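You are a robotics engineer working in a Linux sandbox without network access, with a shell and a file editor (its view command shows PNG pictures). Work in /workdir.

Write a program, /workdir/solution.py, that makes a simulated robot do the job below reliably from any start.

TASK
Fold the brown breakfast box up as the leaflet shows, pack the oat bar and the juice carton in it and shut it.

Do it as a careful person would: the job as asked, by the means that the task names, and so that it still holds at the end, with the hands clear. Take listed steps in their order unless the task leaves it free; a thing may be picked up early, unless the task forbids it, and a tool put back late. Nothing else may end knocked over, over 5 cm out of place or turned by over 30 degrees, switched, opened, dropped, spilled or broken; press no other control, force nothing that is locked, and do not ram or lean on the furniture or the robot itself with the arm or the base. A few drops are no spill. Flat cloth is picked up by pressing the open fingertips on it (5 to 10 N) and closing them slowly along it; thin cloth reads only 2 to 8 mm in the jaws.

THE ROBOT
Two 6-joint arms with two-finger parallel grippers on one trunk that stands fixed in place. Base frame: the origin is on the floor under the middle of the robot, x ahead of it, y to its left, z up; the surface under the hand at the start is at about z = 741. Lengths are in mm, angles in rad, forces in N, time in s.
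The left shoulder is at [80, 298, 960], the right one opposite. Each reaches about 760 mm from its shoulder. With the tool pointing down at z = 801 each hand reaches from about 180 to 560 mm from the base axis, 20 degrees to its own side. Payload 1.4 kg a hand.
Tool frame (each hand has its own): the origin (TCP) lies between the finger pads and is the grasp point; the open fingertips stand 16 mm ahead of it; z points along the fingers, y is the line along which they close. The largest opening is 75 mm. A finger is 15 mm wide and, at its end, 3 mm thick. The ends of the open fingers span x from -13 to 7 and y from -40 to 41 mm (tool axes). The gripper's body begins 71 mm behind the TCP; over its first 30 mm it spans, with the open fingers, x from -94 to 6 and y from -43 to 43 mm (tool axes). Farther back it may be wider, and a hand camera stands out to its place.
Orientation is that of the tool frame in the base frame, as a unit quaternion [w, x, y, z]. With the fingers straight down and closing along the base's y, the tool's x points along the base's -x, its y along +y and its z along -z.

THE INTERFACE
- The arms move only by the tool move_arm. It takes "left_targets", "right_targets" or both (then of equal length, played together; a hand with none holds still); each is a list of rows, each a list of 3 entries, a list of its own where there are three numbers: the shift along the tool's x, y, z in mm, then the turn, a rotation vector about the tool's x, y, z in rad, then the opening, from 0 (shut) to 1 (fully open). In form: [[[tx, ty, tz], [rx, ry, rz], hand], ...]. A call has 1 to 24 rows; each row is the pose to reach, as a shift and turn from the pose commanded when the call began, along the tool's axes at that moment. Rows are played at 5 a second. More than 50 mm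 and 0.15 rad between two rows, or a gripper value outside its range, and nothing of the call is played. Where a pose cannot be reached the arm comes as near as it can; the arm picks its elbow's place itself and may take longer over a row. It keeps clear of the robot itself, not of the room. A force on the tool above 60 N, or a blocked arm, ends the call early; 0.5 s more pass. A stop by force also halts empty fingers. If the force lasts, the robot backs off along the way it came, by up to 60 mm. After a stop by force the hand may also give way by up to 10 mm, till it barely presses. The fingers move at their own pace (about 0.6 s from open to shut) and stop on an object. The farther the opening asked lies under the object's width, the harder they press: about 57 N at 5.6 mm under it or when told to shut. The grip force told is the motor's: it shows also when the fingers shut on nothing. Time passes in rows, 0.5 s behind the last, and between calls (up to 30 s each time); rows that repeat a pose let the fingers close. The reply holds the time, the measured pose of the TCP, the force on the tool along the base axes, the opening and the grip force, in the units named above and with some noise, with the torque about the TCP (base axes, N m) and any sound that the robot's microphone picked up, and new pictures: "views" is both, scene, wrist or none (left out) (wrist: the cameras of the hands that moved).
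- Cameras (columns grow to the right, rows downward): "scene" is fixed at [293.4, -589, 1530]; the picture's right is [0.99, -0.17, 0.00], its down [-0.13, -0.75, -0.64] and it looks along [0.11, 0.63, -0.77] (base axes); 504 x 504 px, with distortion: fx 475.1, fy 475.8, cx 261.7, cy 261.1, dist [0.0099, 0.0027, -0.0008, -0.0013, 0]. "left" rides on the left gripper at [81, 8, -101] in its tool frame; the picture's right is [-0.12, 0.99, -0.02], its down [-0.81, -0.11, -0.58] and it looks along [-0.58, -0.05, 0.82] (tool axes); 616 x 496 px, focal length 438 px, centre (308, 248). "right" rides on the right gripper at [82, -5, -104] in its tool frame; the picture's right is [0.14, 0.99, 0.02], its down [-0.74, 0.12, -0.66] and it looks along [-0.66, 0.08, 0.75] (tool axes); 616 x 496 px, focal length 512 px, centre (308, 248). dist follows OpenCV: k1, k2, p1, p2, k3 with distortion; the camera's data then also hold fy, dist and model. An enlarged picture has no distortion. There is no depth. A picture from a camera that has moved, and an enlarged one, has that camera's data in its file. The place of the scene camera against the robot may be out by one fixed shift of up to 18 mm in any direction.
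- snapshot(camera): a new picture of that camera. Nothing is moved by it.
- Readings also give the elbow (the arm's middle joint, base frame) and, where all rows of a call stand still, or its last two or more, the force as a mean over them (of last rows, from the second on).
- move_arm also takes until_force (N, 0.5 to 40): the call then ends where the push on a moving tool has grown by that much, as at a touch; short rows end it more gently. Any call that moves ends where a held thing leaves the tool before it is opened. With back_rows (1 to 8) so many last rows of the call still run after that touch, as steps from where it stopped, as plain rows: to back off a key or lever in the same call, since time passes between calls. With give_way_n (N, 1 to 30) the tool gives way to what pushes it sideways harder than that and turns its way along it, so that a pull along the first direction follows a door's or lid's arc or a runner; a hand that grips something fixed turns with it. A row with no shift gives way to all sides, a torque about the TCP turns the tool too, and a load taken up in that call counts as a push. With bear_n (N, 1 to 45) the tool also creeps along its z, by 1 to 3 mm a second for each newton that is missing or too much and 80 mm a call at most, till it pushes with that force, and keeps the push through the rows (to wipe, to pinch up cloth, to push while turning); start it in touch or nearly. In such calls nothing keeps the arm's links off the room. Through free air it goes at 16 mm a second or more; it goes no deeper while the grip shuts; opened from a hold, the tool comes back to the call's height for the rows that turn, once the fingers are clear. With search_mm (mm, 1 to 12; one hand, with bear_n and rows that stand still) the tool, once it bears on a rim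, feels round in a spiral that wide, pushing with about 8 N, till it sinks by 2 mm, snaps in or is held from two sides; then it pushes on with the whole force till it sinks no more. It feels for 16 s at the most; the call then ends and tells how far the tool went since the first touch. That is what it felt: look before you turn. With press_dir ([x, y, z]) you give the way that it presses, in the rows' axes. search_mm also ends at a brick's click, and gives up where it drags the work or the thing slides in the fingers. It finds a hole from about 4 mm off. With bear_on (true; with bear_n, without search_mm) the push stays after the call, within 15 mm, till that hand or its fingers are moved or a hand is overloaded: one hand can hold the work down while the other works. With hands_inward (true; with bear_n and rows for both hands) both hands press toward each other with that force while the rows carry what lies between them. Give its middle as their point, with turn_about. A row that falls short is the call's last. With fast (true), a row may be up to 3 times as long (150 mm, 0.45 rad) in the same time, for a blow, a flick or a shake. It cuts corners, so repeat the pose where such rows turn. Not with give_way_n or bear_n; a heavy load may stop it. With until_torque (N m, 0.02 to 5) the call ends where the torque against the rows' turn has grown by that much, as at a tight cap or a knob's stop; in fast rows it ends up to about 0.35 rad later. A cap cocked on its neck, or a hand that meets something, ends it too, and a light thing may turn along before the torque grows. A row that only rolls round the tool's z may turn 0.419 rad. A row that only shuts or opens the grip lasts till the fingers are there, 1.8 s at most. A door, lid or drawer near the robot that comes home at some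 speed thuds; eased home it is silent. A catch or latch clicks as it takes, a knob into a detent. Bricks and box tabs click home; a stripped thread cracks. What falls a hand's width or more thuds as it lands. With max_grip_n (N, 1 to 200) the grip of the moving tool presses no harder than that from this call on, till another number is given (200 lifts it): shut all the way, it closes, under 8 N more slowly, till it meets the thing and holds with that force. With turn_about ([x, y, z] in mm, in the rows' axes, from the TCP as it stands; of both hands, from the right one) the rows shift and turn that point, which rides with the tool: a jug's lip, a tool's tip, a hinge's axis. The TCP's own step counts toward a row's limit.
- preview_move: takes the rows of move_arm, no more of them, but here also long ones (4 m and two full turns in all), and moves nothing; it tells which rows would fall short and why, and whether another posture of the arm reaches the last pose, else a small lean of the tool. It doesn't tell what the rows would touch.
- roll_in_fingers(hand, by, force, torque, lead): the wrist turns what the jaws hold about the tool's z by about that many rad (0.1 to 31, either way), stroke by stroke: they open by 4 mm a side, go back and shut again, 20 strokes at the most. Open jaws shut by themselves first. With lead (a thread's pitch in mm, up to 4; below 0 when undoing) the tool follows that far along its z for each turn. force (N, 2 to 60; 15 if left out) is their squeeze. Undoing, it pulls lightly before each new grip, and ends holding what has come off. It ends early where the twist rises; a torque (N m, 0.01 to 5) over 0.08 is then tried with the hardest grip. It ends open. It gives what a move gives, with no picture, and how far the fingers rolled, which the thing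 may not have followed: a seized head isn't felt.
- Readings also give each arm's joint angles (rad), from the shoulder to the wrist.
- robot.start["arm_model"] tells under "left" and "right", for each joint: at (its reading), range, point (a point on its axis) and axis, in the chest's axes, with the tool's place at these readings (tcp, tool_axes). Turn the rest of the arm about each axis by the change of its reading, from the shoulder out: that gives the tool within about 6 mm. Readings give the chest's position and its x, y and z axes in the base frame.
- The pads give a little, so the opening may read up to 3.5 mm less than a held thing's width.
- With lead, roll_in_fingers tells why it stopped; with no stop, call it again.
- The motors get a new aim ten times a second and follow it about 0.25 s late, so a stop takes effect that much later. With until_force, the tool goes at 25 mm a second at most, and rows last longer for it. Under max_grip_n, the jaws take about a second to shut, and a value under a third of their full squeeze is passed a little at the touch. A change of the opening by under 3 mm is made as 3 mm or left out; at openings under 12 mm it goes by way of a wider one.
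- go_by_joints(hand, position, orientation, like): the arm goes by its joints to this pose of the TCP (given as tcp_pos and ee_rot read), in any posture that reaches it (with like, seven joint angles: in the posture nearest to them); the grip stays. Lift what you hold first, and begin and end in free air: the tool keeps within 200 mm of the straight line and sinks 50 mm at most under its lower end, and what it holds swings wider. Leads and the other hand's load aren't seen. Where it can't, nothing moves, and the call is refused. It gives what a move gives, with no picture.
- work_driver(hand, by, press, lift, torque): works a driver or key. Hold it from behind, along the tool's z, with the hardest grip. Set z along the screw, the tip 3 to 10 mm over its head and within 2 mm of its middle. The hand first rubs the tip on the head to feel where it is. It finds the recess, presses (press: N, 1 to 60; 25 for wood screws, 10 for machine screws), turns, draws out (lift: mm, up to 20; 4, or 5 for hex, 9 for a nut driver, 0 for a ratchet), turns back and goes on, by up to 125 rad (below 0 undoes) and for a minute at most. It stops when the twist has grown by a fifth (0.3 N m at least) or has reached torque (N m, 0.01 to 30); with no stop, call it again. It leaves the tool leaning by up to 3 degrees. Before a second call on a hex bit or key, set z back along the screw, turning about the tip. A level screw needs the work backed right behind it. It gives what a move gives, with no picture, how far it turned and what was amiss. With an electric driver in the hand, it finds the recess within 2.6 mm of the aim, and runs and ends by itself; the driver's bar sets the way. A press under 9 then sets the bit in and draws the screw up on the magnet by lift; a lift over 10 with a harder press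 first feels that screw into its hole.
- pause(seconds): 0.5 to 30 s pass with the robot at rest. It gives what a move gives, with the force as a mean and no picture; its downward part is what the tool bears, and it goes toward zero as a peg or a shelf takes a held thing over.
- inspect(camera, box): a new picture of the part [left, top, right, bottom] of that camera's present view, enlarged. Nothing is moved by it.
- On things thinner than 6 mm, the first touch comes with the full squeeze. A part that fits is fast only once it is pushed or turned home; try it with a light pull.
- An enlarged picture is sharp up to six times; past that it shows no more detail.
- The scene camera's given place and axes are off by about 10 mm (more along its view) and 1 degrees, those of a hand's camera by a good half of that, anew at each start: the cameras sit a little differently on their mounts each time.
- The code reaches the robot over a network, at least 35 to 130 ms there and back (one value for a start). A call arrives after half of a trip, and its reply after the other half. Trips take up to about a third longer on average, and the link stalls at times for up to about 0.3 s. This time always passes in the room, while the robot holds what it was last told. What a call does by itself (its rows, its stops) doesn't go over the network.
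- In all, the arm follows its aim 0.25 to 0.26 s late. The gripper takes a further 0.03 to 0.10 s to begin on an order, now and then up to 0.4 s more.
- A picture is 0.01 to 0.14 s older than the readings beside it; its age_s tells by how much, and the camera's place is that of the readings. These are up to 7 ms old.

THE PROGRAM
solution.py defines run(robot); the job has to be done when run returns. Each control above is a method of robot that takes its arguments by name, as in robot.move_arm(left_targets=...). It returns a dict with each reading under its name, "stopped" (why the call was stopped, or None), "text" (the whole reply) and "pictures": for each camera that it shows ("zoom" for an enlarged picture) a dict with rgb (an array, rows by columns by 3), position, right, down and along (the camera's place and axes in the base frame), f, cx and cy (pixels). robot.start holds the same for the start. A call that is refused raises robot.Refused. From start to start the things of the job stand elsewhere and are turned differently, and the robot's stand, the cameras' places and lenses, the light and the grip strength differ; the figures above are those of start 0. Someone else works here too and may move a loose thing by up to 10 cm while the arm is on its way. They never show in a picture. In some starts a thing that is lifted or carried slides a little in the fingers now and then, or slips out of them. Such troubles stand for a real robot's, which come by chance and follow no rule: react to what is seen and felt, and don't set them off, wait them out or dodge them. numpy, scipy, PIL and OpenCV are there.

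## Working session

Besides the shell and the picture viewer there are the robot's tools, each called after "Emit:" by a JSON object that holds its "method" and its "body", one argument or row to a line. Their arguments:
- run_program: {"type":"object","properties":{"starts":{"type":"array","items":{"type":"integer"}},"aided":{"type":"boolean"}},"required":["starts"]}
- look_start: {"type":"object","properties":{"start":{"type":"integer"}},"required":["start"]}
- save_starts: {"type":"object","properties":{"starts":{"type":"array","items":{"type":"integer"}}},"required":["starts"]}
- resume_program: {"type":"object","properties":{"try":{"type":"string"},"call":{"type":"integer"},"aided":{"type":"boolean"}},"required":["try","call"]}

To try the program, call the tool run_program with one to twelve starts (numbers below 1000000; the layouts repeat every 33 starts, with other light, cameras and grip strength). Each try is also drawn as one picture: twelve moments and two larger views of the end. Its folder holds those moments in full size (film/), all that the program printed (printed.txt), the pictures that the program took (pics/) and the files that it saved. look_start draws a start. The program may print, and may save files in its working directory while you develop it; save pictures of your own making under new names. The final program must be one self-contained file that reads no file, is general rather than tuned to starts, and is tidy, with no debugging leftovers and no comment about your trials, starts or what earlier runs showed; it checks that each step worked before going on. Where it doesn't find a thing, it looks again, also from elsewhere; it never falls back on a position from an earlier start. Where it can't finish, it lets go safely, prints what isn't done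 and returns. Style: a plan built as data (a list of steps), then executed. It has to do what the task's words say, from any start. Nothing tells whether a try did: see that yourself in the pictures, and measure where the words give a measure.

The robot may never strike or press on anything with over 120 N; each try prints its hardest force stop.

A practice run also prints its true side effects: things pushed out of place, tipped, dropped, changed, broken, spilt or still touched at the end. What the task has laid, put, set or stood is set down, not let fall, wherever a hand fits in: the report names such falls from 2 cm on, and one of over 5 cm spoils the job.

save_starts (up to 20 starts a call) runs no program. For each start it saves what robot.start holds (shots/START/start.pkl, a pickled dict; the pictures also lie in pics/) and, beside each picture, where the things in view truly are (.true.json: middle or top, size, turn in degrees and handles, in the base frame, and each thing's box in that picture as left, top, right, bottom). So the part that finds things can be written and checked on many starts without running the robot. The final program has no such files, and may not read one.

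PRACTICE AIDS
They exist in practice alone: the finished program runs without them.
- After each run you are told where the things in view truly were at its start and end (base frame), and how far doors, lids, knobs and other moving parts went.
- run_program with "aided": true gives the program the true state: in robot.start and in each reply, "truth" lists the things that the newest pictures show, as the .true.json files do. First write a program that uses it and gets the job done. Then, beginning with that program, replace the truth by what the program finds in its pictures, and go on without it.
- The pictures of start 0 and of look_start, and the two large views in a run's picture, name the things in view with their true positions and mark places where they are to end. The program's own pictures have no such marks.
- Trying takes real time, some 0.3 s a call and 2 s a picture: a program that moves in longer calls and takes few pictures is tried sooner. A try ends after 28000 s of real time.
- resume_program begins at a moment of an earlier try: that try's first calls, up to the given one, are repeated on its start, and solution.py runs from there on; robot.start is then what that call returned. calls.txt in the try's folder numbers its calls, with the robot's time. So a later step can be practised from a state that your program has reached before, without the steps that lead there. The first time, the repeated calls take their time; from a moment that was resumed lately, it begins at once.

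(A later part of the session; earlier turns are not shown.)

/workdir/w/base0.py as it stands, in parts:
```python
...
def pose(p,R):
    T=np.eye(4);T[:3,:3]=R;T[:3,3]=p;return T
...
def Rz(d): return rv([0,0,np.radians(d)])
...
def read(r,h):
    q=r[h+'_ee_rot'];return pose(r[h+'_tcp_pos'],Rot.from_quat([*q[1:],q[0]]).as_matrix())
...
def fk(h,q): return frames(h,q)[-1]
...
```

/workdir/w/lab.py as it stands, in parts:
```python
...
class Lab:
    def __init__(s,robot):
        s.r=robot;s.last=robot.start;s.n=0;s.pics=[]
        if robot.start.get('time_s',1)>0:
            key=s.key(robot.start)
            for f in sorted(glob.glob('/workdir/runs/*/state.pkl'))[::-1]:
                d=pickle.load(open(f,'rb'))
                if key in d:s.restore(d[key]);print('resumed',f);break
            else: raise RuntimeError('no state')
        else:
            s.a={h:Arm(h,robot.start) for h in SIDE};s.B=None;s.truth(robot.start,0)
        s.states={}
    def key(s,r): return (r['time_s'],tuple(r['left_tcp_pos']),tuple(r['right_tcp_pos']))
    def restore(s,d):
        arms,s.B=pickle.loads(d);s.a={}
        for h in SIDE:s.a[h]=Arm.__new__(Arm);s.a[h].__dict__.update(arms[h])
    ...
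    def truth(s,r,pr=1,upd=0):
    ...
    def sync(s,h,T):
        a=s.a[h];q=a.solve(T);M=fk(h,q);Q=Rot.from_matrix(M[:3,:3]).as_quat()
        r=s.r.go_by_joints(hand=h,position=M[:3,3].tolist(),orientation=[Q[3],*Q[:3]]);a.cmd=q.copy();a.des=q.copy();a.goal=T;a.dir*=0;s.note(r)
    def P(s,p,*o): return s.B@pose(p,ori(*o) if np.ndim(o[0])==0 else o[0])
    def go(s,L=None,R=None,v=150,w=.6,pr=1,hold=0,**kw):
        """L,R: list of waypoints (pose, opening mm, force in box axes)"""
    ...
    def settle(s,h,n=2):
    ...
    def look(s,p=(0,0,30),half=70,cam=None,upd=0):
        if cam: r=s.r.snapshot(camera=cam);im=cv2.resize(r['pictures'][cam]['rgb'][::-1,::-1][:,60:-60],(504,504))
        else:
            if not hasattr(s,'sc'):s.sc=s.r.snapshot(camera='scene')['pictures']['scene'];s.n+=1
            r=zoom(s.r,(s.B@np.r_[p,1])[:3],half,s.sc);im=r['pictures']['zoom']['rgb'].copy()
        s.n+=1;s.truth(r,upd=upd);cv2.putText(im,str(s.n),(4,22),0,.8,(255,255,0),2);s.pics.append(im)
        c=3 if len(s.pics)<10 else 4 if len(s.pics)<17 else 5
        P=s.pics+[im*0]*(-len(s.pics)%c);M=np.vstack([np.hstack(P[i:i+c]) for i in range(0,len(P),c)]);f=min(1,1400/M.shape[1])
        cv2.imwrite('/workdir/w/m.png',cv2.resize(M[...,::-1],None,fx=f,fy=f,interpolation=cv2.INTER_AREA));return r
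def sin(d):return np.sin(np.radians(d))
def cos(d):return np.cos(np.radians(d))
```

Emit:
{"method": "run_program", "body": {
  "starts": [6],
  "aided": true
}}

```text
start 6: the program ran to its end; ended at 47 s after 32 calls; force stops 0; side effects: togo is still touched; picture: runs/007_start6/film.png
truly, at the start (base frame, mm): brown breakfast box middle [405.0, 51.0, 734.0], turned -86.0 degrees; oat bar middle [398.0, 422.0, 742.0], turned -111.0 degrees; brown breakfast box inside top [409.0, 51.0, 735.0], turned -86.0 degrees; juice carton middle [639.0, -189.0, 748.0], turned -176.0 degrees; brown breakfast box left front ear middle [297.0, 179.0, 734.0], turned to -0.0 degrees (shut 90.0, open 0.0); brown breakfast box left outer wall middle [396.0, 194.0, 734.0], turned to 0.0 degrees (shut 90.0, open 0.0); brown breakfast box left wall top middle [393.0, 231.0, 734.0], turned to 0.0 degrees (shut 90.0, open 0.0); brown breakfast box left inner wall middle [391.0, 269.0, 734.0], turned to 0.0 degrees (shut 90.0, open 0.0); brown breakfast box front wall middle [304.0, 45.0, 734.0], turned to 0.0 degrees (shut 90.0, open 0.0); brown breakfast box left back ear middle [496.0, 192.0, 734.0], turned to 0.0 degrees (shut 90.0, open 0.0); brown breakfast box back wall middle [506.0, 57.0, 734.0], turned to -0.0 degrees (shut 90.0, open 0.0); brown breakfast box right inner wall middle [418.0, -167.0, 734.0], turned to 0.0 degrees (shut 90.0, open 0.0); brown breakfast box right front ear middle [314.0, -90.0, 734.0], turned to -0.0 degrees (shut 90.0, open 0.0); brown breakfast box right outer wall middle [414.0, -92.0, 734.0], turned to 0.0 degrees (shut 90.0, open 0.0); brown breakfast box right wall top middle [416.0, -130.0, 734.0],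 turned to 0.0 degrees (shut 90.0, open 0.0); brown breakfast box left lid wing middle [598.0, 186.0, 734.0], turned to 0.0 degrees (shut 90.0, open 0.0)
truly, at the end (base frame, mm): brown breakfast box middle [405.0, 51.0, 734.0], turned -86.0 degrees; oat bar middle [398.0, 422.0, 742.0], turned -111.0 degrees; brown breakfast box inside top [409.0, 51.0, 735.0], turned -86.0 degrees; juice carton middle [639.0, -189.0, 748.0], turned -176.0 degrees; brown breakfast box left outer wall middle [396.0, 194.0, 734.0], turned to 0.0 degrees (shut 90.0, open 0.0); brown breakfast box left wall top middle [393.0, 231.0, 734.0], turned to -0.0 degrees (shut 90.0, open 0.0); brown breakfast box front wall middle [304.0, 44.0, 735.0], turned to 0.9 degrees (shut 90.0, open 0.0); brown breakfast box left back ear middle [496.0, 192.0, 734.0], turned to 0.0 degrees (shut 90.0, open 0.0); brown breakfast box right front ear middle [314.0, -90.0, 735.0], turned to -0.0 degrees (shut 90.0, open 0.0); brown breakfast box back wall middle [506.0, 58.0, 734.0], turned to 0.0 degrees (shut 90.0, open 0.0); brown breakfast box left front ear middle [297.0, 179.0, 735.0], turned to 0.0 degrees (shut 90.0, open 0.0); brown breakfast box left inner wall middle [391.0, 269.0, 734.0], turned to -0.0 degrees (shut 90.0, open 0.0); brown breakfast box right outer wall middle [415.0, -92.0, 734.0], turned to -0.0 degrees (shut 90.0, open 0.0); brown breakfast box left lid wing middle [598.0, 187.0, 734.0], turned to 0.0 degrees (shut 90.0, open 0.0); brown breakfast box lid middle [605.0, 64.0, 734.0], turned to -0.0 degrees (shut 90.0, open 0.0); brown breakfast box right wall top middle [417.0, -130.0, 734.0], turned to 0.0 degrees (shut 90.0, open 0.0)
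truly, parts that move: brown breakfast box left front ear turns from 90 (shut) to 0 (open) degrees: -0 at the start, -0 to -0 on the way, 0 at the end; brown breakfast box left outer wall turns from 90 (shut) to 0 (open) degrees: 0 at the start, 0 to 0 on the way, 0 at the end; brown breakfast box left wall top turns from 90 (shut) to 0 (open) degrees: 0 at the start, 0 to 0 on the way, -0 at the end; brown breakfast box left inner wall turns from 90 (shut) to 0 (open) degrees: 0 at the start, 0 to 0 on the way, -0 at the end; brown breakfast box front wall turns from 90 (shut) to 0 (open) degrees: 0 at the start, 0 to 1.6 on the way, 0.9 at the end; brown breakfast box left back ear turns from 90 (shut) to 0 (open) degrees: 0 at the start, 0 to 0 on the way, 0 at the end; brown breakfast box back wall turns from 90 (shut) to 0 (open) degrees: -0 at the start, -0 to -0 on the way, 0 at the end; brown breakfast box right inner wall turns from 90 (shut) to 0 (open) degrees: 0 at the start, 0 to 0 on the way, -0 at the end
4 l [-70.  10.   8.] err [-1.3 -2.  -1.8] f [ 0.3  0.  -0.2] op 0.0
4 r [  60. -142.    9.] err [ 2.7 -1.7 -1.4] f [ 0.   0.5 -1.3] op 0.0
6 r [  60. -142.    9.] err [-1.  -0.9 -0.5] f [0.2 0.1 0.5] op 0.0
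7 l [-70.  10.   0.] err [-1.3 -2.   5.1] f [ 1.1  0.8 -2.6] op 0.0
7 r [  60. -142.   -2.] err [ 0.6 -3.   2. ] f [-0.1  1.1 -2.4] op 0.0
8 l [-70.  10.   0.] err [-1.9 -2.5  3.1] f [  0.5   0.5 -10.1] op 0.0
8 r [  60. -139.   -1.] err [1.5 3.2 2. ] f [-0.7  3.   0.3] op 0.0
       box [0.2 0.1 0. ] -86.0 t0
10 r [  60. -138.    0.] err [1.4 2.4 1.3] f [-0.5  3.2 -1.3] op 0.0
11 r [  60. -138.    1.] err [1.1 3.2 1.3] f [-0.5  3.   0.5] op 0.0
12 r [  60. -138.    2.] err [1.1 3.2 0.8] f [-0.5  3.1  0. ] op 0.0
       box [0.2 0.1 0. ] -86.0 t0
14 r [  60.  -137.9    4. ] err [ 1.2  3.1 -1.2] f [-0.4  2.9  0.8] op 0.0
15 r [  60.  -137.6    7. ] err [ 1.2  3.1 -2.4] f [-0.3  2.8  1.2] op 0.0
       box [0.2 0.1 0. ] -86.0 t0 fw=2
17 r [  60.  -137.1   11. ] err [-2.6  7.7  0.9] f [-0.3  2.2  0.8] op 0.0
18 r [  60.  -136.1   16. ] err [-6.8 12.2  3.4] f [0.  1.5 1.2] op 0.0
       box [0.2 0.1 0. ] -86.0 t0
20 r [  60.  -119.3   23.2] err [ 2.  -2.6 -1.6] f [-0.5  0.4  0.6] op 0.0
       box [0.2 0.1 0. ] -86.0 t0
23 r [  60.  -108.4   38.9] err [ 0.8 -2.  -1.7] f [ 0.1  0.8 -0.8] op 0.0
       box [0.2 0.1 0. ] -86.0 t0
25 r [ 60.  -92.7  49.8] err [ 0.9 -2.2 -2.2] f [-0.   0.6 -0.3] op 0.0
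       box [0.2 0.1 0. ] -86.0 t0
27 r [ 60.  -69.5  55. ] err [-1.5  5.8 -0.7] f [ 0.3 -1.4  1.1] op 0.0
       box [0.2 0.1 0. ] -86.0 t0
29 r [  60. -150.   60.] err [ 4.3 -1.5 -0.7] f [-0.5 -0.2  1.4] op 0.0
       box [0.2 0.1 0. ] -86.0 t0
       box [0.2 0.1 0. ] -86.0 t0
```

View /workdir/w/m.png

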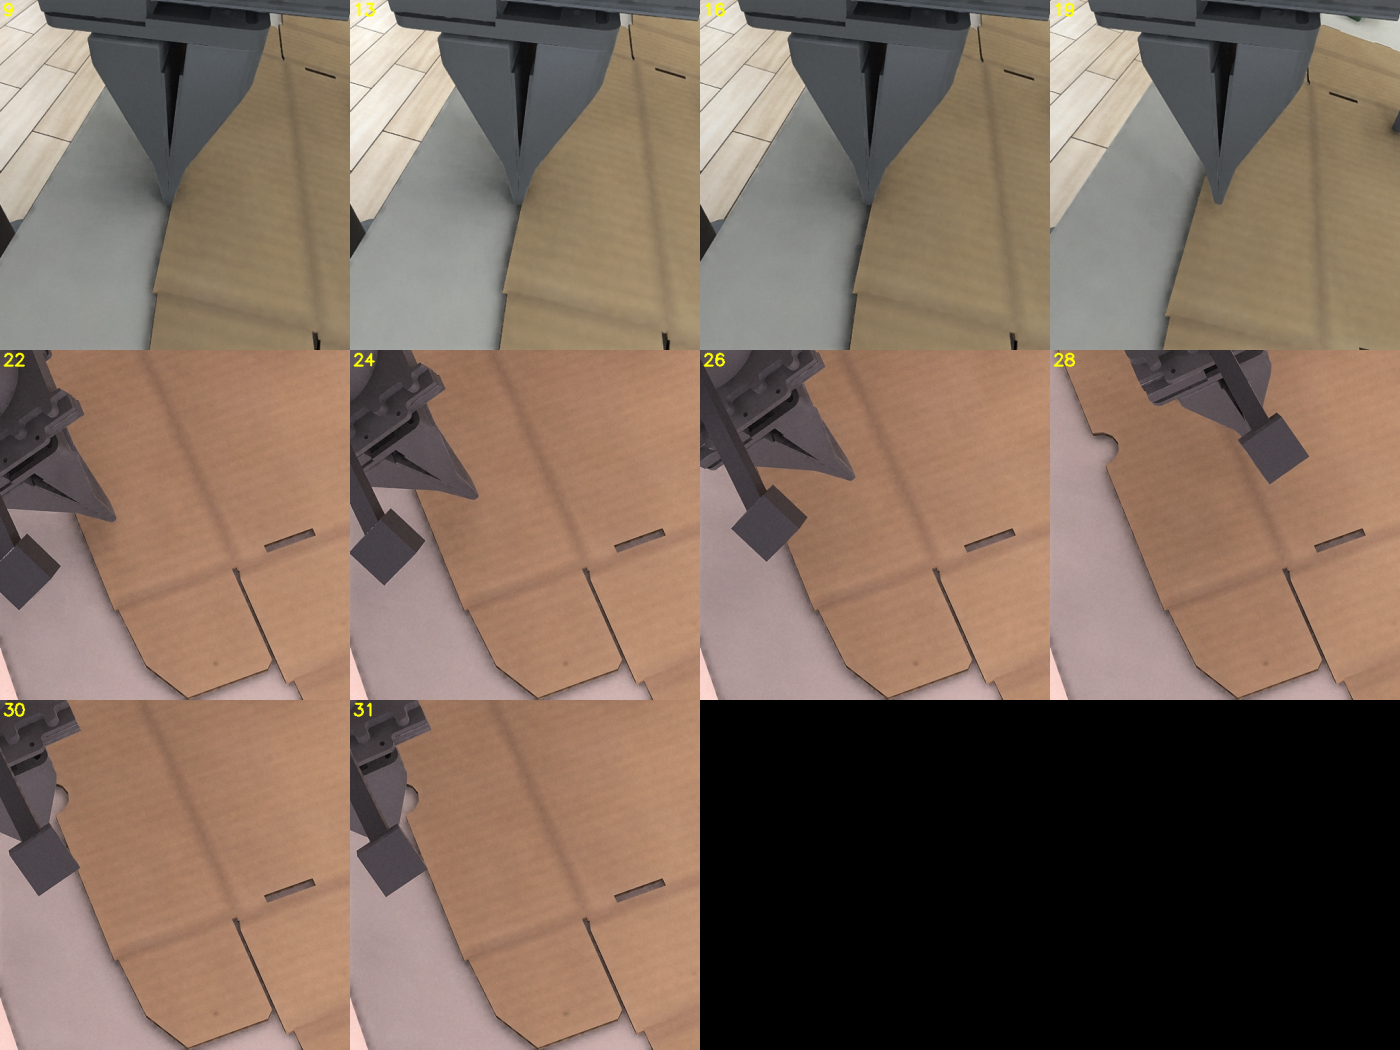

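```bash
cd /workdir; cat >> w/lab.py <<'E'
def wz(b,h,y,half=50):
    if not hasattr(b,'wc'):b.wc={}
    if h not in b.wc:
        p=b.r.snapshot(camera=h)['pictures'][h];b.n+=1
        b.wc[h]=(inv(pose(p['position'],np.array([p['right'],p['down'],p['along']]).T))@fk(h,b.a[h].q),p['f'])
    M,f=b.wc[h];Q=M@[3,y,10,1];u,v=Q[:2]/Q[2]*f+(308,248)
    r=b.r.inspect(camera=h,box=[int(u-half),int(v-half*.8),int(u+half),int(v+half*.8)]);b.add(r,cv2.resize(r['pictures']['zoom']['rgb'][::-1,::-1][:,60:-60],(504,504)))
E
python3 - <<'E'
s=open('/workdir/w/lab.py').read()
s=s.replace("        s.n+=1;s.truth(r,upd=upd);cv2","        return s.add(r,im,upd)\n    def add(s,r,im,upd=0):\n        s.n+=1;s.truth(r,upd=upd);cv2")
open('/workdir/w/lab.py','w').write(s)
E
cat > solution.py <<'E'
exec(open('/workdir/w/lab.py').read())
def run(robot):
    b=Lab(robot);P=b.P;b.B=pose([404.9,51.2,732.5],Rz(-86.3))
    b.sync('left',P([-200,0,120],-130));b.sync('right',P([300,-100,120],-40))
    o=(0,-90,30);ol=(-150,180,25);op=40
    F=lambda p,*o:P(p,*o)@pose([0,-op/2,0],np.eye(3))
    b.go(L=(P([-70,10,30],*ol),0),R=(F([60,-140,30],*o),op),pr=0)
    b.go(L=P([-70,10,8],*ol),R=F([60,-139,9],*o),v=30,pr=0)
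    b.settle('right')
    b.go(L=(P([-70,10,0],*ol),0,[0,0,-12]),R=F([60,-139,-1],*o),v=15)
    wz(b,'right',op/2)
    b.go(R=(F([60,-136,0],*o),op,[0,7,-3]),v=20)
    wz(b,'right',op/2)
    for z in (6,12,20):
        b.go(R=(F([60,-67-(68**2-z*z)**.5,z],*o),op,[0,7,0]),v=20)
        wz(b,'right',op/2)
    for A in (30,45,65,90):
        b.go(R=(F([60,-68-55*cos(A),55*sin(A)],*o),op),v=30)
        b.look(cam='right')
    b.go(R=F([60,-150,90],*o));b.look((60,-100,30),45)
    robot.pause(seconds=20);b.look((60,-100,30),45)
E
```

```text
(no output)
```

Emit:
{"method": "run_program", "body": {
  "starts": [6],
  "aided": true
}}

```text
start 6: the program ran to its end; ended at 43 s after 30 calls; force stops 0; side effects: togo is still touched; picture: runs/008_start6/film.png
truly, at the start (base frame, mm): brown breakfast box middle [405.0, 51.0, 734.0], turned -86.0 degrees; oat bar middle [398.0, 422.0, 742.0], turned -111.0 degrees; brown breakfast box inside top [409.0, 51.0, 735.0], turned -86.0 degrees; juice carton middle [639.0, -189.0, 748.0], turned -176.0 degrees; brown breakfast box left front ear middle [297.0, 179.0, 734.0], turned to -0.0 degrees (shut 90.0, open 0.0); brown breakfast box left outer wall middle [396.0, 194.0, 734.0], turned to 0.0 degrees (shut 90.0, open 0.0); brown breakfast box left wall top middle [393.0, 231.0, 734.0], turned to 0.0 degrees (shut 90.0, open 0.0); brown breakfast box left inner wall middle [391.0, 269.0, 734.0], turned to 0.0 degrees (shut 90.0, open 0.0); brown breakfast box front wall middle [304.0, 45.0, 734.0], turned to 0.0 degrees (shut 90.0, open 0.0); brown breakfast box left back ear middle [496.0, 192.0, 734.0], turned to 0.0 degrees (shut 90.0, open 0.0); brown breakfast box back wall middle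 [506.0, 57.0, 734.0], turned to -0.0 degrees (shut 90.0, open 0.0); brown breakfast box right inner wall middle [418.0, -167.0, 734.0], turned to 0.0 degrees (shut 90.0, open 0.0); brown breakfast box right front ear middle [314.0, -90.0, 734.0], turned to -0.0 degrees (shut 90.0, open 0.0); brown breakfast box right outer wall middle [414.0, -92.0, 734.0], turned to 0.0 degrees (shut 90.0, open 0.0); brown breakfast box right wall top middle [416.0, -130.0, 734.0], turned to 0.0 degrees (shut 90.0, open 0.0); brown breakfast box left lid wing middle [598.0, 186.0, 734.0], turned to 0.0 degrees (shut 90.0, open 0.0)
truly, at the end (base frame, mm): brown breakfast box middle [408.0, 50.0, 734.0], turned -85.0 degrees; oat bar middle [398.0, 422.0, 742.0], turned -111.0 degrees; brown breakfast box inside top [412.0, 51.0, 735.0], turned -85.0 degrees; juice carton middle [639.0, -189.0, 748.0], turned -176.0 degrees; brown breakfast box left outer wall middle [395.0, 193.0, 734.0], turned to 0.0 degrees (shut 90.0, open 0.0); brown breakfast box left wall top middle [392.0, 231.0, 734.0], turned to -0.0 degrees (shut 90.0, open 0.0); brown breakfast box left back ear middle [495.0, 194.0, 734.0], turned to 0.0 degrees (shut 90.0, open 0.0); brown breakfast box back wall middle [508.0, 59.0, 734.0], turned to 0.0 degrees (shut 90.0, open 0.0); brown breakfast box left front ear middle [296.0, 176.0, 734.0], turned to 0.0 degrees (shut 90.0, open 0.0); brown breakfast box front wall middle [307.0, 42.0, 734.0], turned to 0.0 degrees (shut 90.0, open 0.0); brown breakfast box left inner wall middle [389.0, 268.0, 734.0], turned to -0.0 degrees (shut 90.0, open 0.0); brown breakfast box right front ear middle [320.0, -93.0, 734.0], turned to 0.0 degrees (shut 90.0, open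 0.0); brown breakfast box left lid wing middle [598.0, 191.0, 734.0], turned to 0.0 degrees (shut 90.0, open 0.0); brown breakfast box right outer wall middle [420.0, -92.0, 734.0], turned to -0.0 degrees (shut 90.0, open 0.0); brown breakfast box lid middle [607.0, 68.0, 734.0], turned to -0.0 degrees (shut 90.0, open 0.0); brown breakfast box right wall top middle [423.0, -130.0, 734.0], turned to -0.0 degrees (shut 90.0, open 0.0)
truly, parts that move: brown breakfast box left front ear turns from 90 (shut) to 0 (open) degrees: -0 at the start, -0 to -0 on the way, 0 at the end; brown breakfast box left outer wall turns from 90 (shut) to 0 (open) degrees: 0 at the start, 0 to 0 on the way, 0 at the end; brown breakfast box left wall top turns from 90 (shut) to 0 (open) degrees: 0 at the start, 0 to 0 on the way, -0 at the end; brown breakfast box left inner wall turns from 90 (shut) to 0 (open) degrees: 0 at the start, 0 to 0 on the way, -0 at the end; brown breakfast box front wall turns from 90 (shut) to 0 (open) degrees: 0 at the start, 0 to 0 on the way, 0 at the end; brown breakfast box left back ear turns from 90 (shut) to 0 (open) degrees: 0 at the start, 0 to 0 on the way, 0 at the end; brown breakfast box back wall turns from 90 (shut) to 0 (open) degrees: -0 at the start, -0 to -0 on the way, 0 at the end; brown breakfast box right inner wall turns from 90 (shut) to 0 (open) degrees: 0 at the start, 0 to 0 on the way, -0 at the end
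6 r [  60.  -121.7   19. ] err [ 1.8 -1.6 -0.9] f [-0.2  0.7 -0.4] op 40.0
7 l [-70.  10.   0.] err [-2.4 -2.2  2.8] f [  0.6   0.3 -12.1] op 0.0
7 r [  60.  -121.7    9. ] err [ 2.4 -1.9  2.4] f [-0.5  1.7 -2.4] op 40.0
       box [0.2 0.1 0. ] -86.0 t0
10 r [  60.  -118.7   10. ] err [3.7 4.5 2.3] f [-0.7  5.8 -2.7] op 40.2
       box [0.3 2.1 0. ] -85.0 t0
12 r [  60.  -117.4   16. ] err [ 0.1 15.8  8.7] f [-0.8  2.1  1.7] op 40.0
       box [0.4 3.1 0. ] -85.0 t0
14 r [  60.  -116.6   22. ] err [-3.6 21.9 12.7] f [-0.5  0.9  1. ] op 40.0
       box [0.4 3.1 0. ] -85.0 t0
16 r [  60.  -114.7   30. ] err [-7.2 22.6 12. ] f [0.2 0.7 0.7] op 40.0
       box [0.4 3.1 0. ] -85.0 t0
18 r [ 60.  -98.3  37.5] err [ 2.2 -0.2 -1.4] f [ 0.1 -0.7  0.9] op 40.0
       box [0.4 3.1 0. ] -85.0 t0
20 r [ 60.  -89.6  48.9] err [ 1.8 -2.  -2.1] f [ 0.1  0.3 -0. ] op 40.0
       box [0.4 3.1 0. ] -85.0 t0
22 r [ 60.  -73.9  59.8] err [ 1.4 -1.5 -2.9] f [ 0.  -0.1  0.7] op 40.0
       box [0.4 3.1 0. ] -85.0 t0
24 r [ 60.  -50.7  65. ] err [ 0.1 -1.8 -2.6] f [ 0.2  0.5 -0.2] op 40.0
       box [0.4 3.1 0. ] -85.0 t0
26 r [  60.  -132.7  100. ] err [-3.6  0.2  0.5] f [ 0.4  0.7 -1.3] op 40.0
       box [0.4 3.1 0. ] -85.0 t0
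       box [1.4 3.  0. ] -85.0 t0
```

View /workdir/w/m.png

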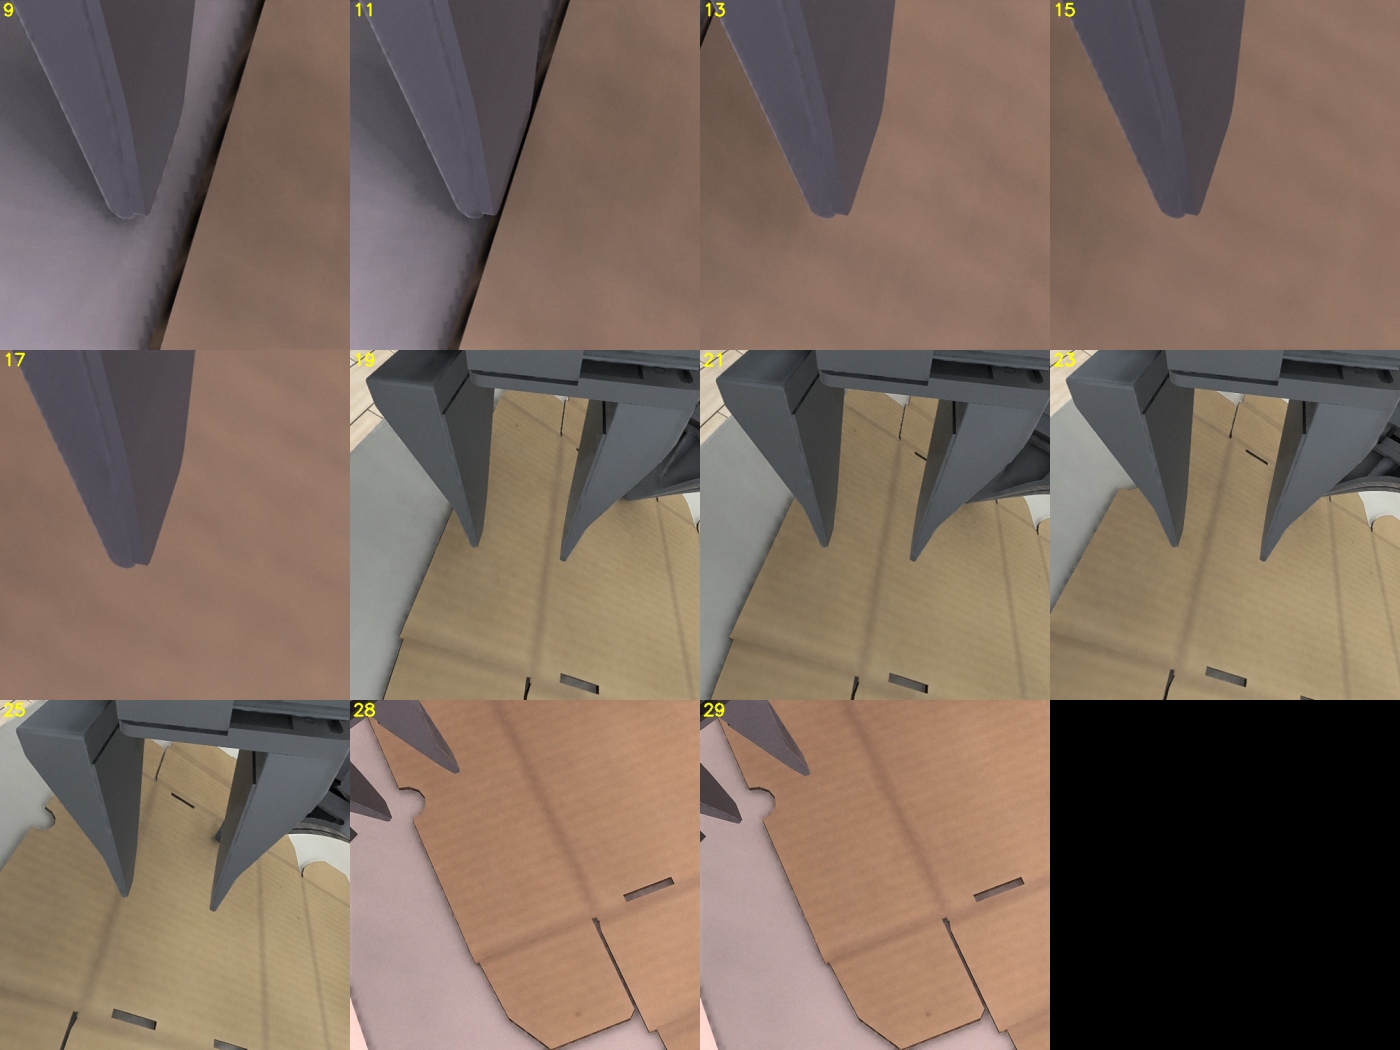

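```bash
cd /workdir; cat > solution.py <<'E'
exec(open('/workdir/w/lab.py').read())
def run(robot):
    b=Lab(robot);P=b.P;b.B=pose([404.9,51.2,732.5],Rz(-86.3))
    b.sync('left',P([-200,0,120],-130));b.sync('right',P([300,-100,120],-40))
    ol=(180,180,25);op=40
    F=lambda p,*o:P(p,*o)@pose([0,-op/2,0],np.eye(3))
    b.go(L=(P([-70,10,30],*ol),75),R=(F([60,-140,30],0),op),pr=0)
    b.go(L=P([-70,10,3],*ol),v=30,pr=0)
    b.go(L=(P([-70,10,0],*ol),75,[0,0,-20]),v=15)
    for lean in (12,6,0,-6):
        o=(0,-90,lean);print('lean',lean)
        b.go(R=[F([60,-139,30],*o),F([60,-139,9],*o)],v=50,pr=0)
        b.go(R=F([60,-138,-1],*o),v=15)
        b.go(R=(F([60,-136,0],*o),op,[0,5,-3]),v=20)
        wz(b,'right',op/2)
        for z in (5,12):
            b.go(R=(F([60,-67-(68**2-z*z)**.5,z],*o),op,[0,5,0]),v=20)
            wz(b,'right',op/2)
        b.go(R=[F([60,-145,12],*o),F([60,-145,50],0),F([60,-125,50],0),F([60,-125,-2],0),F([60,-125,30],0)],v=80,pr=0)
E
```

```text
(no output)
```

Emit:
{"method": "run_program", "body": {
  "starts": [6],
  "aided": true
}}

```text
start 6: the program ran to its end; ended at 47 s after 42 calls; force stops 0; side effects: togo is still touched; togo front is still touched; picture: runs/009_start6/film.png
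truly, at the start (base frame, mm): brown breakfast box middle [405.0, 51.0, 734.0], turned -86.0 degrees; oat bar middle [398.0, 422.0, 742.0], turned -111.0 degrees; brown breakfast box inside top [409.0, 51.0, 735.0], turned -86.0 degrees; juice carton middle [639.0, -189.0, 748.0], turned -176.0 degrees; brown breakfast box left front ear middle [297.0, 179.0, 734.0], turned to -0.0 degrees (shut 90.0, open 0.0); brown breakfast box left outer wall middle [396.0, 194.0, 734.0], turned to 0.0 degrees (shut 90.0, open 0.0); brown breakfast box left wall top middle [393.0, 231.0, 734.0], turned to 0.0 degrees (shut 90.0, open 0.0); brown breakfast box left inner wall middle [391.0, 269.0, 734.0], turned to 0.0 degrees (shut 90.0, open 0.0); brown breakfast box front wall middle [304.0, 45.0, 734.0], turned to 0.0 degrees (shut 90.0, open 0.0); brown breakfast box left back ear middle [496.0, 192.0, 734.0], turned to 0.0 degrees (shut 90.0, open 0.0); brown breakfast box back wall middle [506.0, 57.0, 734.0], turned to -0.0 degrees (shut 90.0, open 0.0); brown breakfast box right inner wall middle [418.0, -167.0, 734.0], turned to 0.0 degrees (shut 90.0, open 0.0); brown breakfast box right front ear middle [314.0, -90.0, 734.0], turned to -0.0 degrees (shut 90.0, open 0.0); brown breakfast box right outer wall middle [414.0, -92.0, 734.0], turned to 0.0 degrees (shut 90.0, open 0.0); brown breakfast box right wall top middle [416.0, -130.0, 734.0], turned to 0.0 degrees (shut 90.0, open 0.0); brown breakfast box left lid wing middle [598.0, 186.0, 734.0], turned to 0.0 degrees (shut 90.0, open 0.0)
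truly, at the end (base frame, mm): brown breakfast box middle [405.0, 51.0, 734.0], turned -86.0 degrees; oat bar middle [398.0, 422.0, 742.0], turned -111.0 degrees; brown breakfast box inside top [409.0, 51.0, 735.0], turned -86.0 degrees; juice carton middle [639.0, -189.0, 748.0], turned -176.0 degrees; brown breakfast box left outer wall middle [396.0, 194.0, 734.0], turned to 0.0 degrees (shut 90.0, open 0.0); brown breakfast box front wall middle [304.0, 45.0, 734.0], turned to -0.0 degrees (shut 90.0, open 0.0); brown breakfast box right front ear middle [314.0, -90.0, 734.0], turned to 0.0 degrees (shut 90.0, open 0.0); brown breakfast box left wall top middle [393.0, 231.0, 734.0], turned to -0.0 degrees (shut 90.0, open 0.0); brown breakfast box left back ear middle [496.0, 192.0, 734.0], turned to 0.0 degrees (shut 90.0, open 0.0); brown breakfast box back wall middle [506.0, 57.0, 734.0], turned to 0.0 degrees (shut 90.0, open 0.0); brown breakfast box left front ear middle [297.0, 179.0, 734.0], turned to 0.0 degrees (shut 90.0, open 0.0); brown breakfast box right outer wall middle [414.0, -92.0, 734.0], turned to 0.0 degrees (shut 90.0, open 0.0); brown breakfast box left inner wall middle [391.0, 269.0, 734.0], turned to -0.0 degrees (shut 90.0, open 0.0); brown breakfast box right wall top middle [416.0, -130.0, 734.0], turned to -0.0 degrees (shut 90.0, open 0.0); brown breakfast box right inner wall middle [419.0, -167.0, 734.0], turned to -0.0 degrees (shut 90.0, open 0.0); brown breakfast box left lid wing middle [598.0, 186.0, 734.0], turned to 0.0 degrees (shut 90.0, open 0.0)
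truly, parts that move: brown breakfast box left front ear turns from 90 (shut) to 0 (open) degrees: -0 at the start, -0 to -0 on the way, 0 at the end; brown breakfast box left outer wall turns from 90 (shut) to 0 (open) degrees: 0 at the start, 0 to 0 on the way, 0 at the end; brown breakfast box left wall top turns from 90 (shut) to 0 (open) degrees: 0 at the start, 0 to 0 on the way, -0 at the end; brown breakfast box left inner wall turns from 90 (shut) to 0 (open) degrees: 0 at the start, 0 to 0 on the way, -0 at the end; brown breakfast box front wall turns from 90 (shut) to 0 (open) degrees: 0 at the start, 0 to 5.1 on the way, -0 at the end; brown breakfast box left back ear turns from 90 (shut) to 0 (open) degrees: 0 at the start, 0 to 0 on the way, 0 at the end; brown breakfast box back wall turns from 90 (shut) to 0 (open) degrees: -0 at the start, -0 to -0 on the way, 0 at the end; brown breakfast box right inner wall turns from 90 (shut) to 0 (open) degrees: 0 at the start, 0 to 0 on the way, -0 at the end
5 l [-70.  10.   0.] err [-4.2 -5.   0.3] f [  0.2   0.1 -17.8] op 74.8
lean 12
7 r [  60.  -118.4    3.2] err [ 2.3 -1.9  1.6] f [-0.4  0.9 -2.2] op 40.0
8 r [  60.  -116.4    4.2] err [4.2 2.2 1.3] f [-0.4  4.7 -3.7] op 40.5
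       box [0.2 0.1 0. ] -86.0 t0
11 r [  60.  -115.3    9.2] err [ 3.8  2.5 -1.6] f [-0.1  4.5 -0.2] op 40.5
       box [0.2 0.1 0. ] -86.0 t0
13 r [  60.  -114.4   16.2] err [ 3.6  1.9 -2.9] f [ 0.   4.5 -0.3] op 40.5
       box [0.2 0.1 0. ] -86.0 t0 fw=5
lean 6
17 r [  60.  -118.1    1.1] err [ 4.9 -4.   1. ] f [-0.5  0.5 -0.1] op 40.0
18 r [  60.  -116.1    2.1] err [6.7 2.7 1. ] f [-0.6  4.2 -2. ] op 40.2
       box [0.2 0.1 0. ] -86.0 t0
20 r [  60.  -114.9    7.1] err [ 6.4  2.9 -0.7] f [-0.5  3.9  2. ] op 40.5
       box [0.2 0.1 0. ] -86.0 t0 fw=1
22 r [  60.  -114.    14.1] err [ 6.3  2.3 -3.1] f [-0.2  3.8  2.6] op 40.5
       box [0.2 0.1 0. ] -86.0 t0 fw=5
lean 0
26 r [  60. -118.   -1.] err [ 1.9 -3.1  3.7] f [-0.1  0.7 -1.7] op 40.0
27 r [  60. -116.    0.] err [ 3.9 -2.1  3.2] f [-0.2  5.1 -4.9] op 39.4
       box [0.2 0.1 0. ] -86.0 t0
29 r [  60.  -114.8    5. ] err [-5.1 19.9  4. ] f [-0.6  1.4  1.8] op 40.0
       box [0.2 0.1 0. ] -86.0 t0
31 r [  60.  -113.9   12. ] err [-9.9 23.3  3.6] f [0.1 1.1 1.6] op 40.0
       box [0.2 0.1 0. ] -86.0 t0
lean -6
35 r [  60.  -118.1   -3.1] err [ 2.  -4.   7.7] f [-0.1  0.9 -3.1] op 40.0
36 r [  60.  -116.1   -2.1] err [ 3.5 -3.4  7.1] f [-0.2  5.5 -7.2] op 39.4
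       box [0.2 0.1 0. ] -86.0 t0
   !! 38 ['right hand out of reach, approached as far as the arm can: row 1 (row 1: the arm would meet the other arm; short by 17.0 mm and 0.035 rad)'] None
38 r [  60.  -114.9    2.9] err [ 2.9 -3.9  3. ] f [-0.2  5.5 -1.4] op 39.4
       box [0.2 0.1 0. ] -86.0 t0
   !! 40 ['right hand out of reach, approached as far as the arm can: row 1 (row 1: the arm would meet the other arm; short by 4.0 mm and 0.0 rad)'] None
40 r [  60.  -114.     9.9] err [ 2.9 -4.6 -3.9] f [0.  5.5 1.8] op 39.4
       box [0.2 0.1 0. ] -86.0 t0
```

View /workdir/w/m.png

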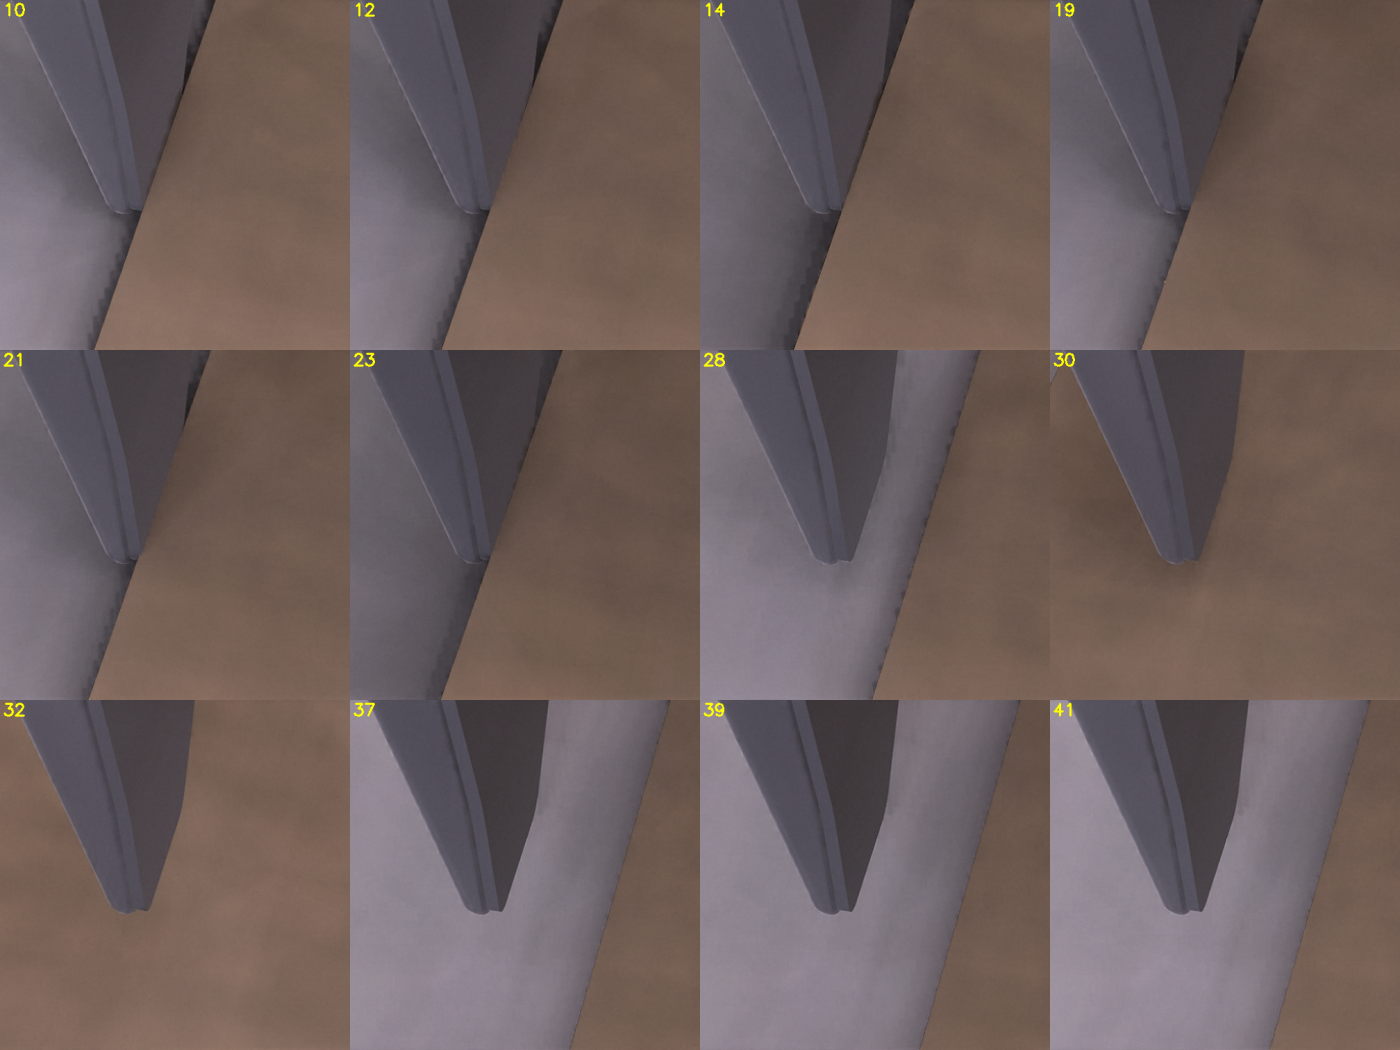

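```bash
cd /workdir; cat > solution.py <<'E'
exec(open('/workdir/w/lab.py').read())
def run(robot):
    b=Lab(robot);P=b.P;op=40
    F=lambda p,*o:P(p,*o)@pose([0,-op/2,0],np.eye(3))
    o=(0,-90,12)
    for A in (20,35,50):
        b.go(R=(F([65,-66.5-68*cos(A),68*sin(A)],*o),op,[0,5*cos(A)**2,-3*sin(A)]),v=30)
        b.look(cam='right')
    o=(0,-90,20)
    for A in (60,90,120,150):
        b.go(R=(F([85,-68-55*cos(60),55*sin(60)],*o),op),v=60,pr=0)
        b.go(R=[(F([85,-66.5-55*cos(a)-2*sin(a),1.5+55*sin(a)-2*cos(a)],0,0 if a>90 else -90,20),op) for a in range(60,A+1,10)],v=40)
        b.look(cam='right')
        b.go(R=[F([85,-68-55*cos(a),55*sin(a)],0,0 if a>90 else -90,20) for a in range(A,A-41,-10)]+[F([85,-68-55*cos(A-40),90],*o)],v=60,pr=0);b.look(cam='right')
        if A==90:robot.pause(seconds=20);b.n+=1;b.look(cam='right')
        b.go(R=[F([85,-140,90],*o),F([85,-140,30],*o)],pr=0)
E
```

```text
(no output)
```

Emit:
{"method": "resume_program", "body": {
  "try": "009_start6",
  "call": 13,
  "aided": true
}}

```text
start 6: the program crashed; ended at 15 s after 0 calls; force stops 0; side effects: togo is still touched; togo front is still touched; picture: runs/010_start6/film.png
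truly, at the start (base frame, mm): brown breakfast box middle [405.0, 51.0, 734.0], turned -86.0 degrees; oat bar middle [398.0, 422.0, 742.0], turned -111.0 degrees; brown breakfast box inside top [409.0, 51.0, 735.0], turned -86.0 degrees; juice carton middle [639.0, -189.0, 748.0], turned -176.0 degrees; brown breakfast box left front ear middle [297.0, 179.0, 734.0], turned to -0.0 degrees (shut 90.0, open 0.0); brown breakfast box left outer wall middle [396.0, 194.0, 734.0], turned to 0.0 degrees (shut 90.0, open 0.0); brown breakfast box left wall top middle [393.0, 231.0, 734.0], turned to 0.0 degrees (shut 90.0, open 0.0); brown breakfast box left inner wall middle [391.0, 269.0, 734.0], turned to 0.0 degrees (shut 90.0, open 0.0); brown breakfast box front wall middle [304.0, 45.0, 734.0], turned to 0.0 degrees (shut 90.0, open 0.0); brown breakfast box left back ear middle [496.0, 192.0, 734.0], turned to 0.0 degrees (shut 90.0, open 0.0); brown breakfast box back wall middle [506.0, 57.0, 734.0], turned to -0.0 degrees (shut 90.0, open 0.0); brown breakfast box right inner wall middle [418.0, -167.0, 734.0], turned to 0.0 degrees (shut 90.0, open 0.0); brown breakfast box right front ear middle [314.0, -90.0, 734.0], turned to -0.0 degrees (shut 90.0, open 0.0); brown breakfast box right outer wall middle [414.0, -92.0, 734.0], turned to 0.0 degrees (shut 90.0, open 0.0); brown breakfast box right wall top middle [416.0, -130.0, 734.0], turned to 0.0 degrees (shut 90.0, open 0.0); brown breakfast box left lid wing middle [598.0, 186.0, 734.0], turned to 0.0 degrees (shut 90.0, open 0.0)
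truly, at the end (base frame, mm): brown breakfast box middle [405.0, 51.0, 734.0], turned -86.0 degrees; oat bar middle [398.0, 422.0, 742.0], turned -111.0 degrees; brown breakfast box inside top [409.0, 51.0, 735.0], turned -86.0 degrees; juice carton middle [639.0, -189.0, 748.0], turned -176.0 degrees; brown breakfast box front wall middle [304.0, 45.0, 737.0], turned to 4.8 degrees (shut 90.0, open 0.0); brown breakfast box left outer wall middle [396.0, 194.0, 734.0], turned to 0.0 degrees (shut 90.0, open 0.0); brown breakfast box right front ear middle [314.0, -90.0, 737.0], turned to -0.0 degrees (shut 90.0, open 0.0); brown breakfast box left wall top middle [393.0, 231.0, 734.0], turned to -0.0 degrees (shut 90.0, open 0.0); brown breakfast box left back ear middle [496.0, 192.0, 734.0], turned to 0.0 degrees (shut 90.0, open 0.0); brown breakfast box back wall middle [506.0, 57.0, 734.0], turned to 0.0 degrees (shut 90.0, open 0.0); brown breakfast box left front ear middle [297.0, 179.0, 737.0], turned to 0.0 degrees (shut 90.0, open 0.0); brown breakfast box left inner wall middle [391.0, 269.0, 734.0], turned to -0.0 degrees (shut 90.0, open 0.0); brown breakfast box right outer wall middle [414.0, -92.0, 734.0], turned to -0.0 degrees (shut 90.0, open 0.0); brown breakfast box right wall top middle [416.0, -130.0, 734.0], turned to -0.0 degrees (shut 90.0, open 0.0); brown breakfast box left lid wing middle [598.0, 186.0, 734.0], turned to 0.0 degrees (shut 90.0, open 0.0); brown breakfast box right inner wall middle [418.0, -167.0, 734.0], turned to -0.0 degrees (shut 90.0, open 0.0)
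truly, parts that move: brown breakfast box left front ear turns from 90 (shut) to 0 (open) degrees: -0 at the start, -0 to -0 on the way, 0 at the end; brown breakfast box left outer wall turns from 90 (shut) to 0 (open) degrees: 0 at the start, 0 to 0 on the way, 0 at the end; brown breakfast box left wall top turns from 90 (shut) to 0 (open) degrees: 0 at the start, 0 to 0 on the way, -0 at the end; brown breakfast box left inner wall turns from 90 (shut) to 0 (open) degrees: 0 at the start, 0 to 0 on the way, -0 at the end; brown breakfast box front wall turns from 90 (shut) to 0 (open) degrees: 0 at the start, 0 to 4.8 on the way, 4.8 at the end; brown breakfast box left back ear turns from 90 (shut) to 0 (open) degrees: 0 at the start, 0 to 0 on the way, 0 at the end; brown breakfast box back wall turns from 90 (shut) to 0 (open) degrees: -0 at the start, -0 to -0 on the way, 0 at the end; brown breakfast box right inner wall turns from 90 (shut) to 0 (open) degrees: 0 at the start, 0 to 0 on the way, -0 at the end
Traceback (most recent call last):
  File "solution.py", line 3, in run
    b=Lab(robot);P=b.P;op=40
  File "<string>", line 36, in __init__
RuntimeError: no state
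```

View /workdir/w/m.png

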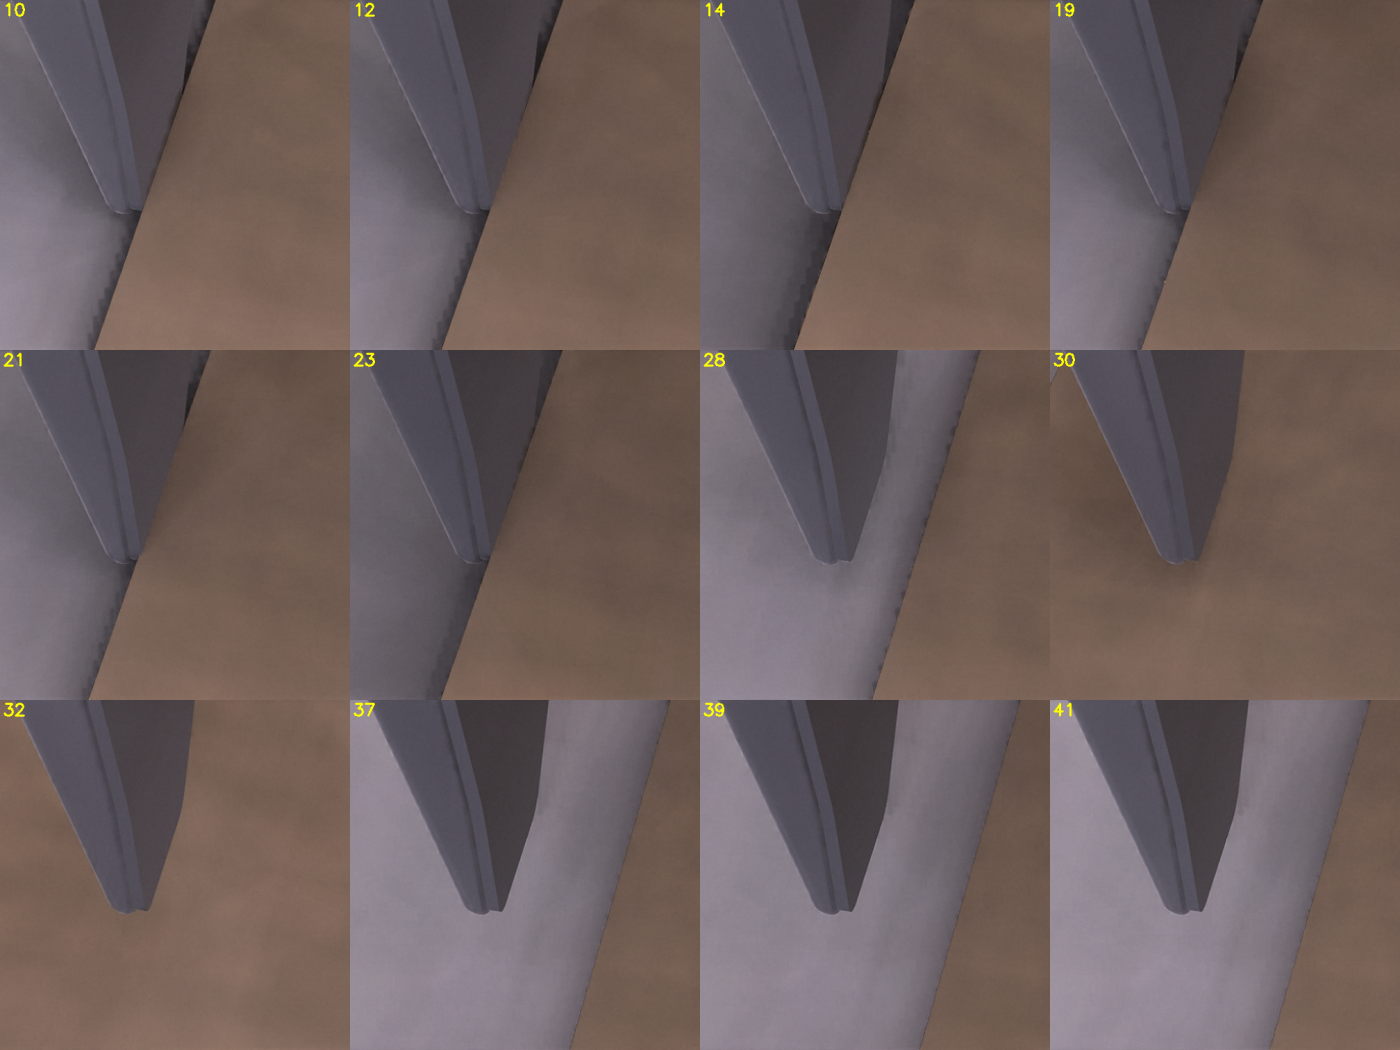

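```bash
cd /workdir; python3 - <<'E'
s=open('/workdir/w/lab.py').read()
a=s.index("            for f in sorted(glob");b=s.index("        else:\n            s.a={h:Arm")
s=s[:a]+'''            best=min(((abs(k[0]-key[0])*3+abs(np.subtract(k[1:],key[1:])).sum(),f,v) for f in sorted(glob.glob('/workdir/runs/*/state.pkl'))[::-1][:40] for k,v in pickle.load(open(f,'rb')).items()),key=lambda e:e[0])
            s.restore(best[2]);print('resumed',best[:2])
'''+s[b:]
s=s.replace("f=min(1,1400/M.shape[1])","f=min(1,1100/M.shape[1])").replace("c=3 if len(s.pics)<10 else 4 if len(s.pics)<17 else 5","c=3 if len(s.pics)<7 else 4 if len(s.pics)<17 else 5")
open('/workdir/w/lab.py','w').write(s)
E
```

```text
(no output)
```

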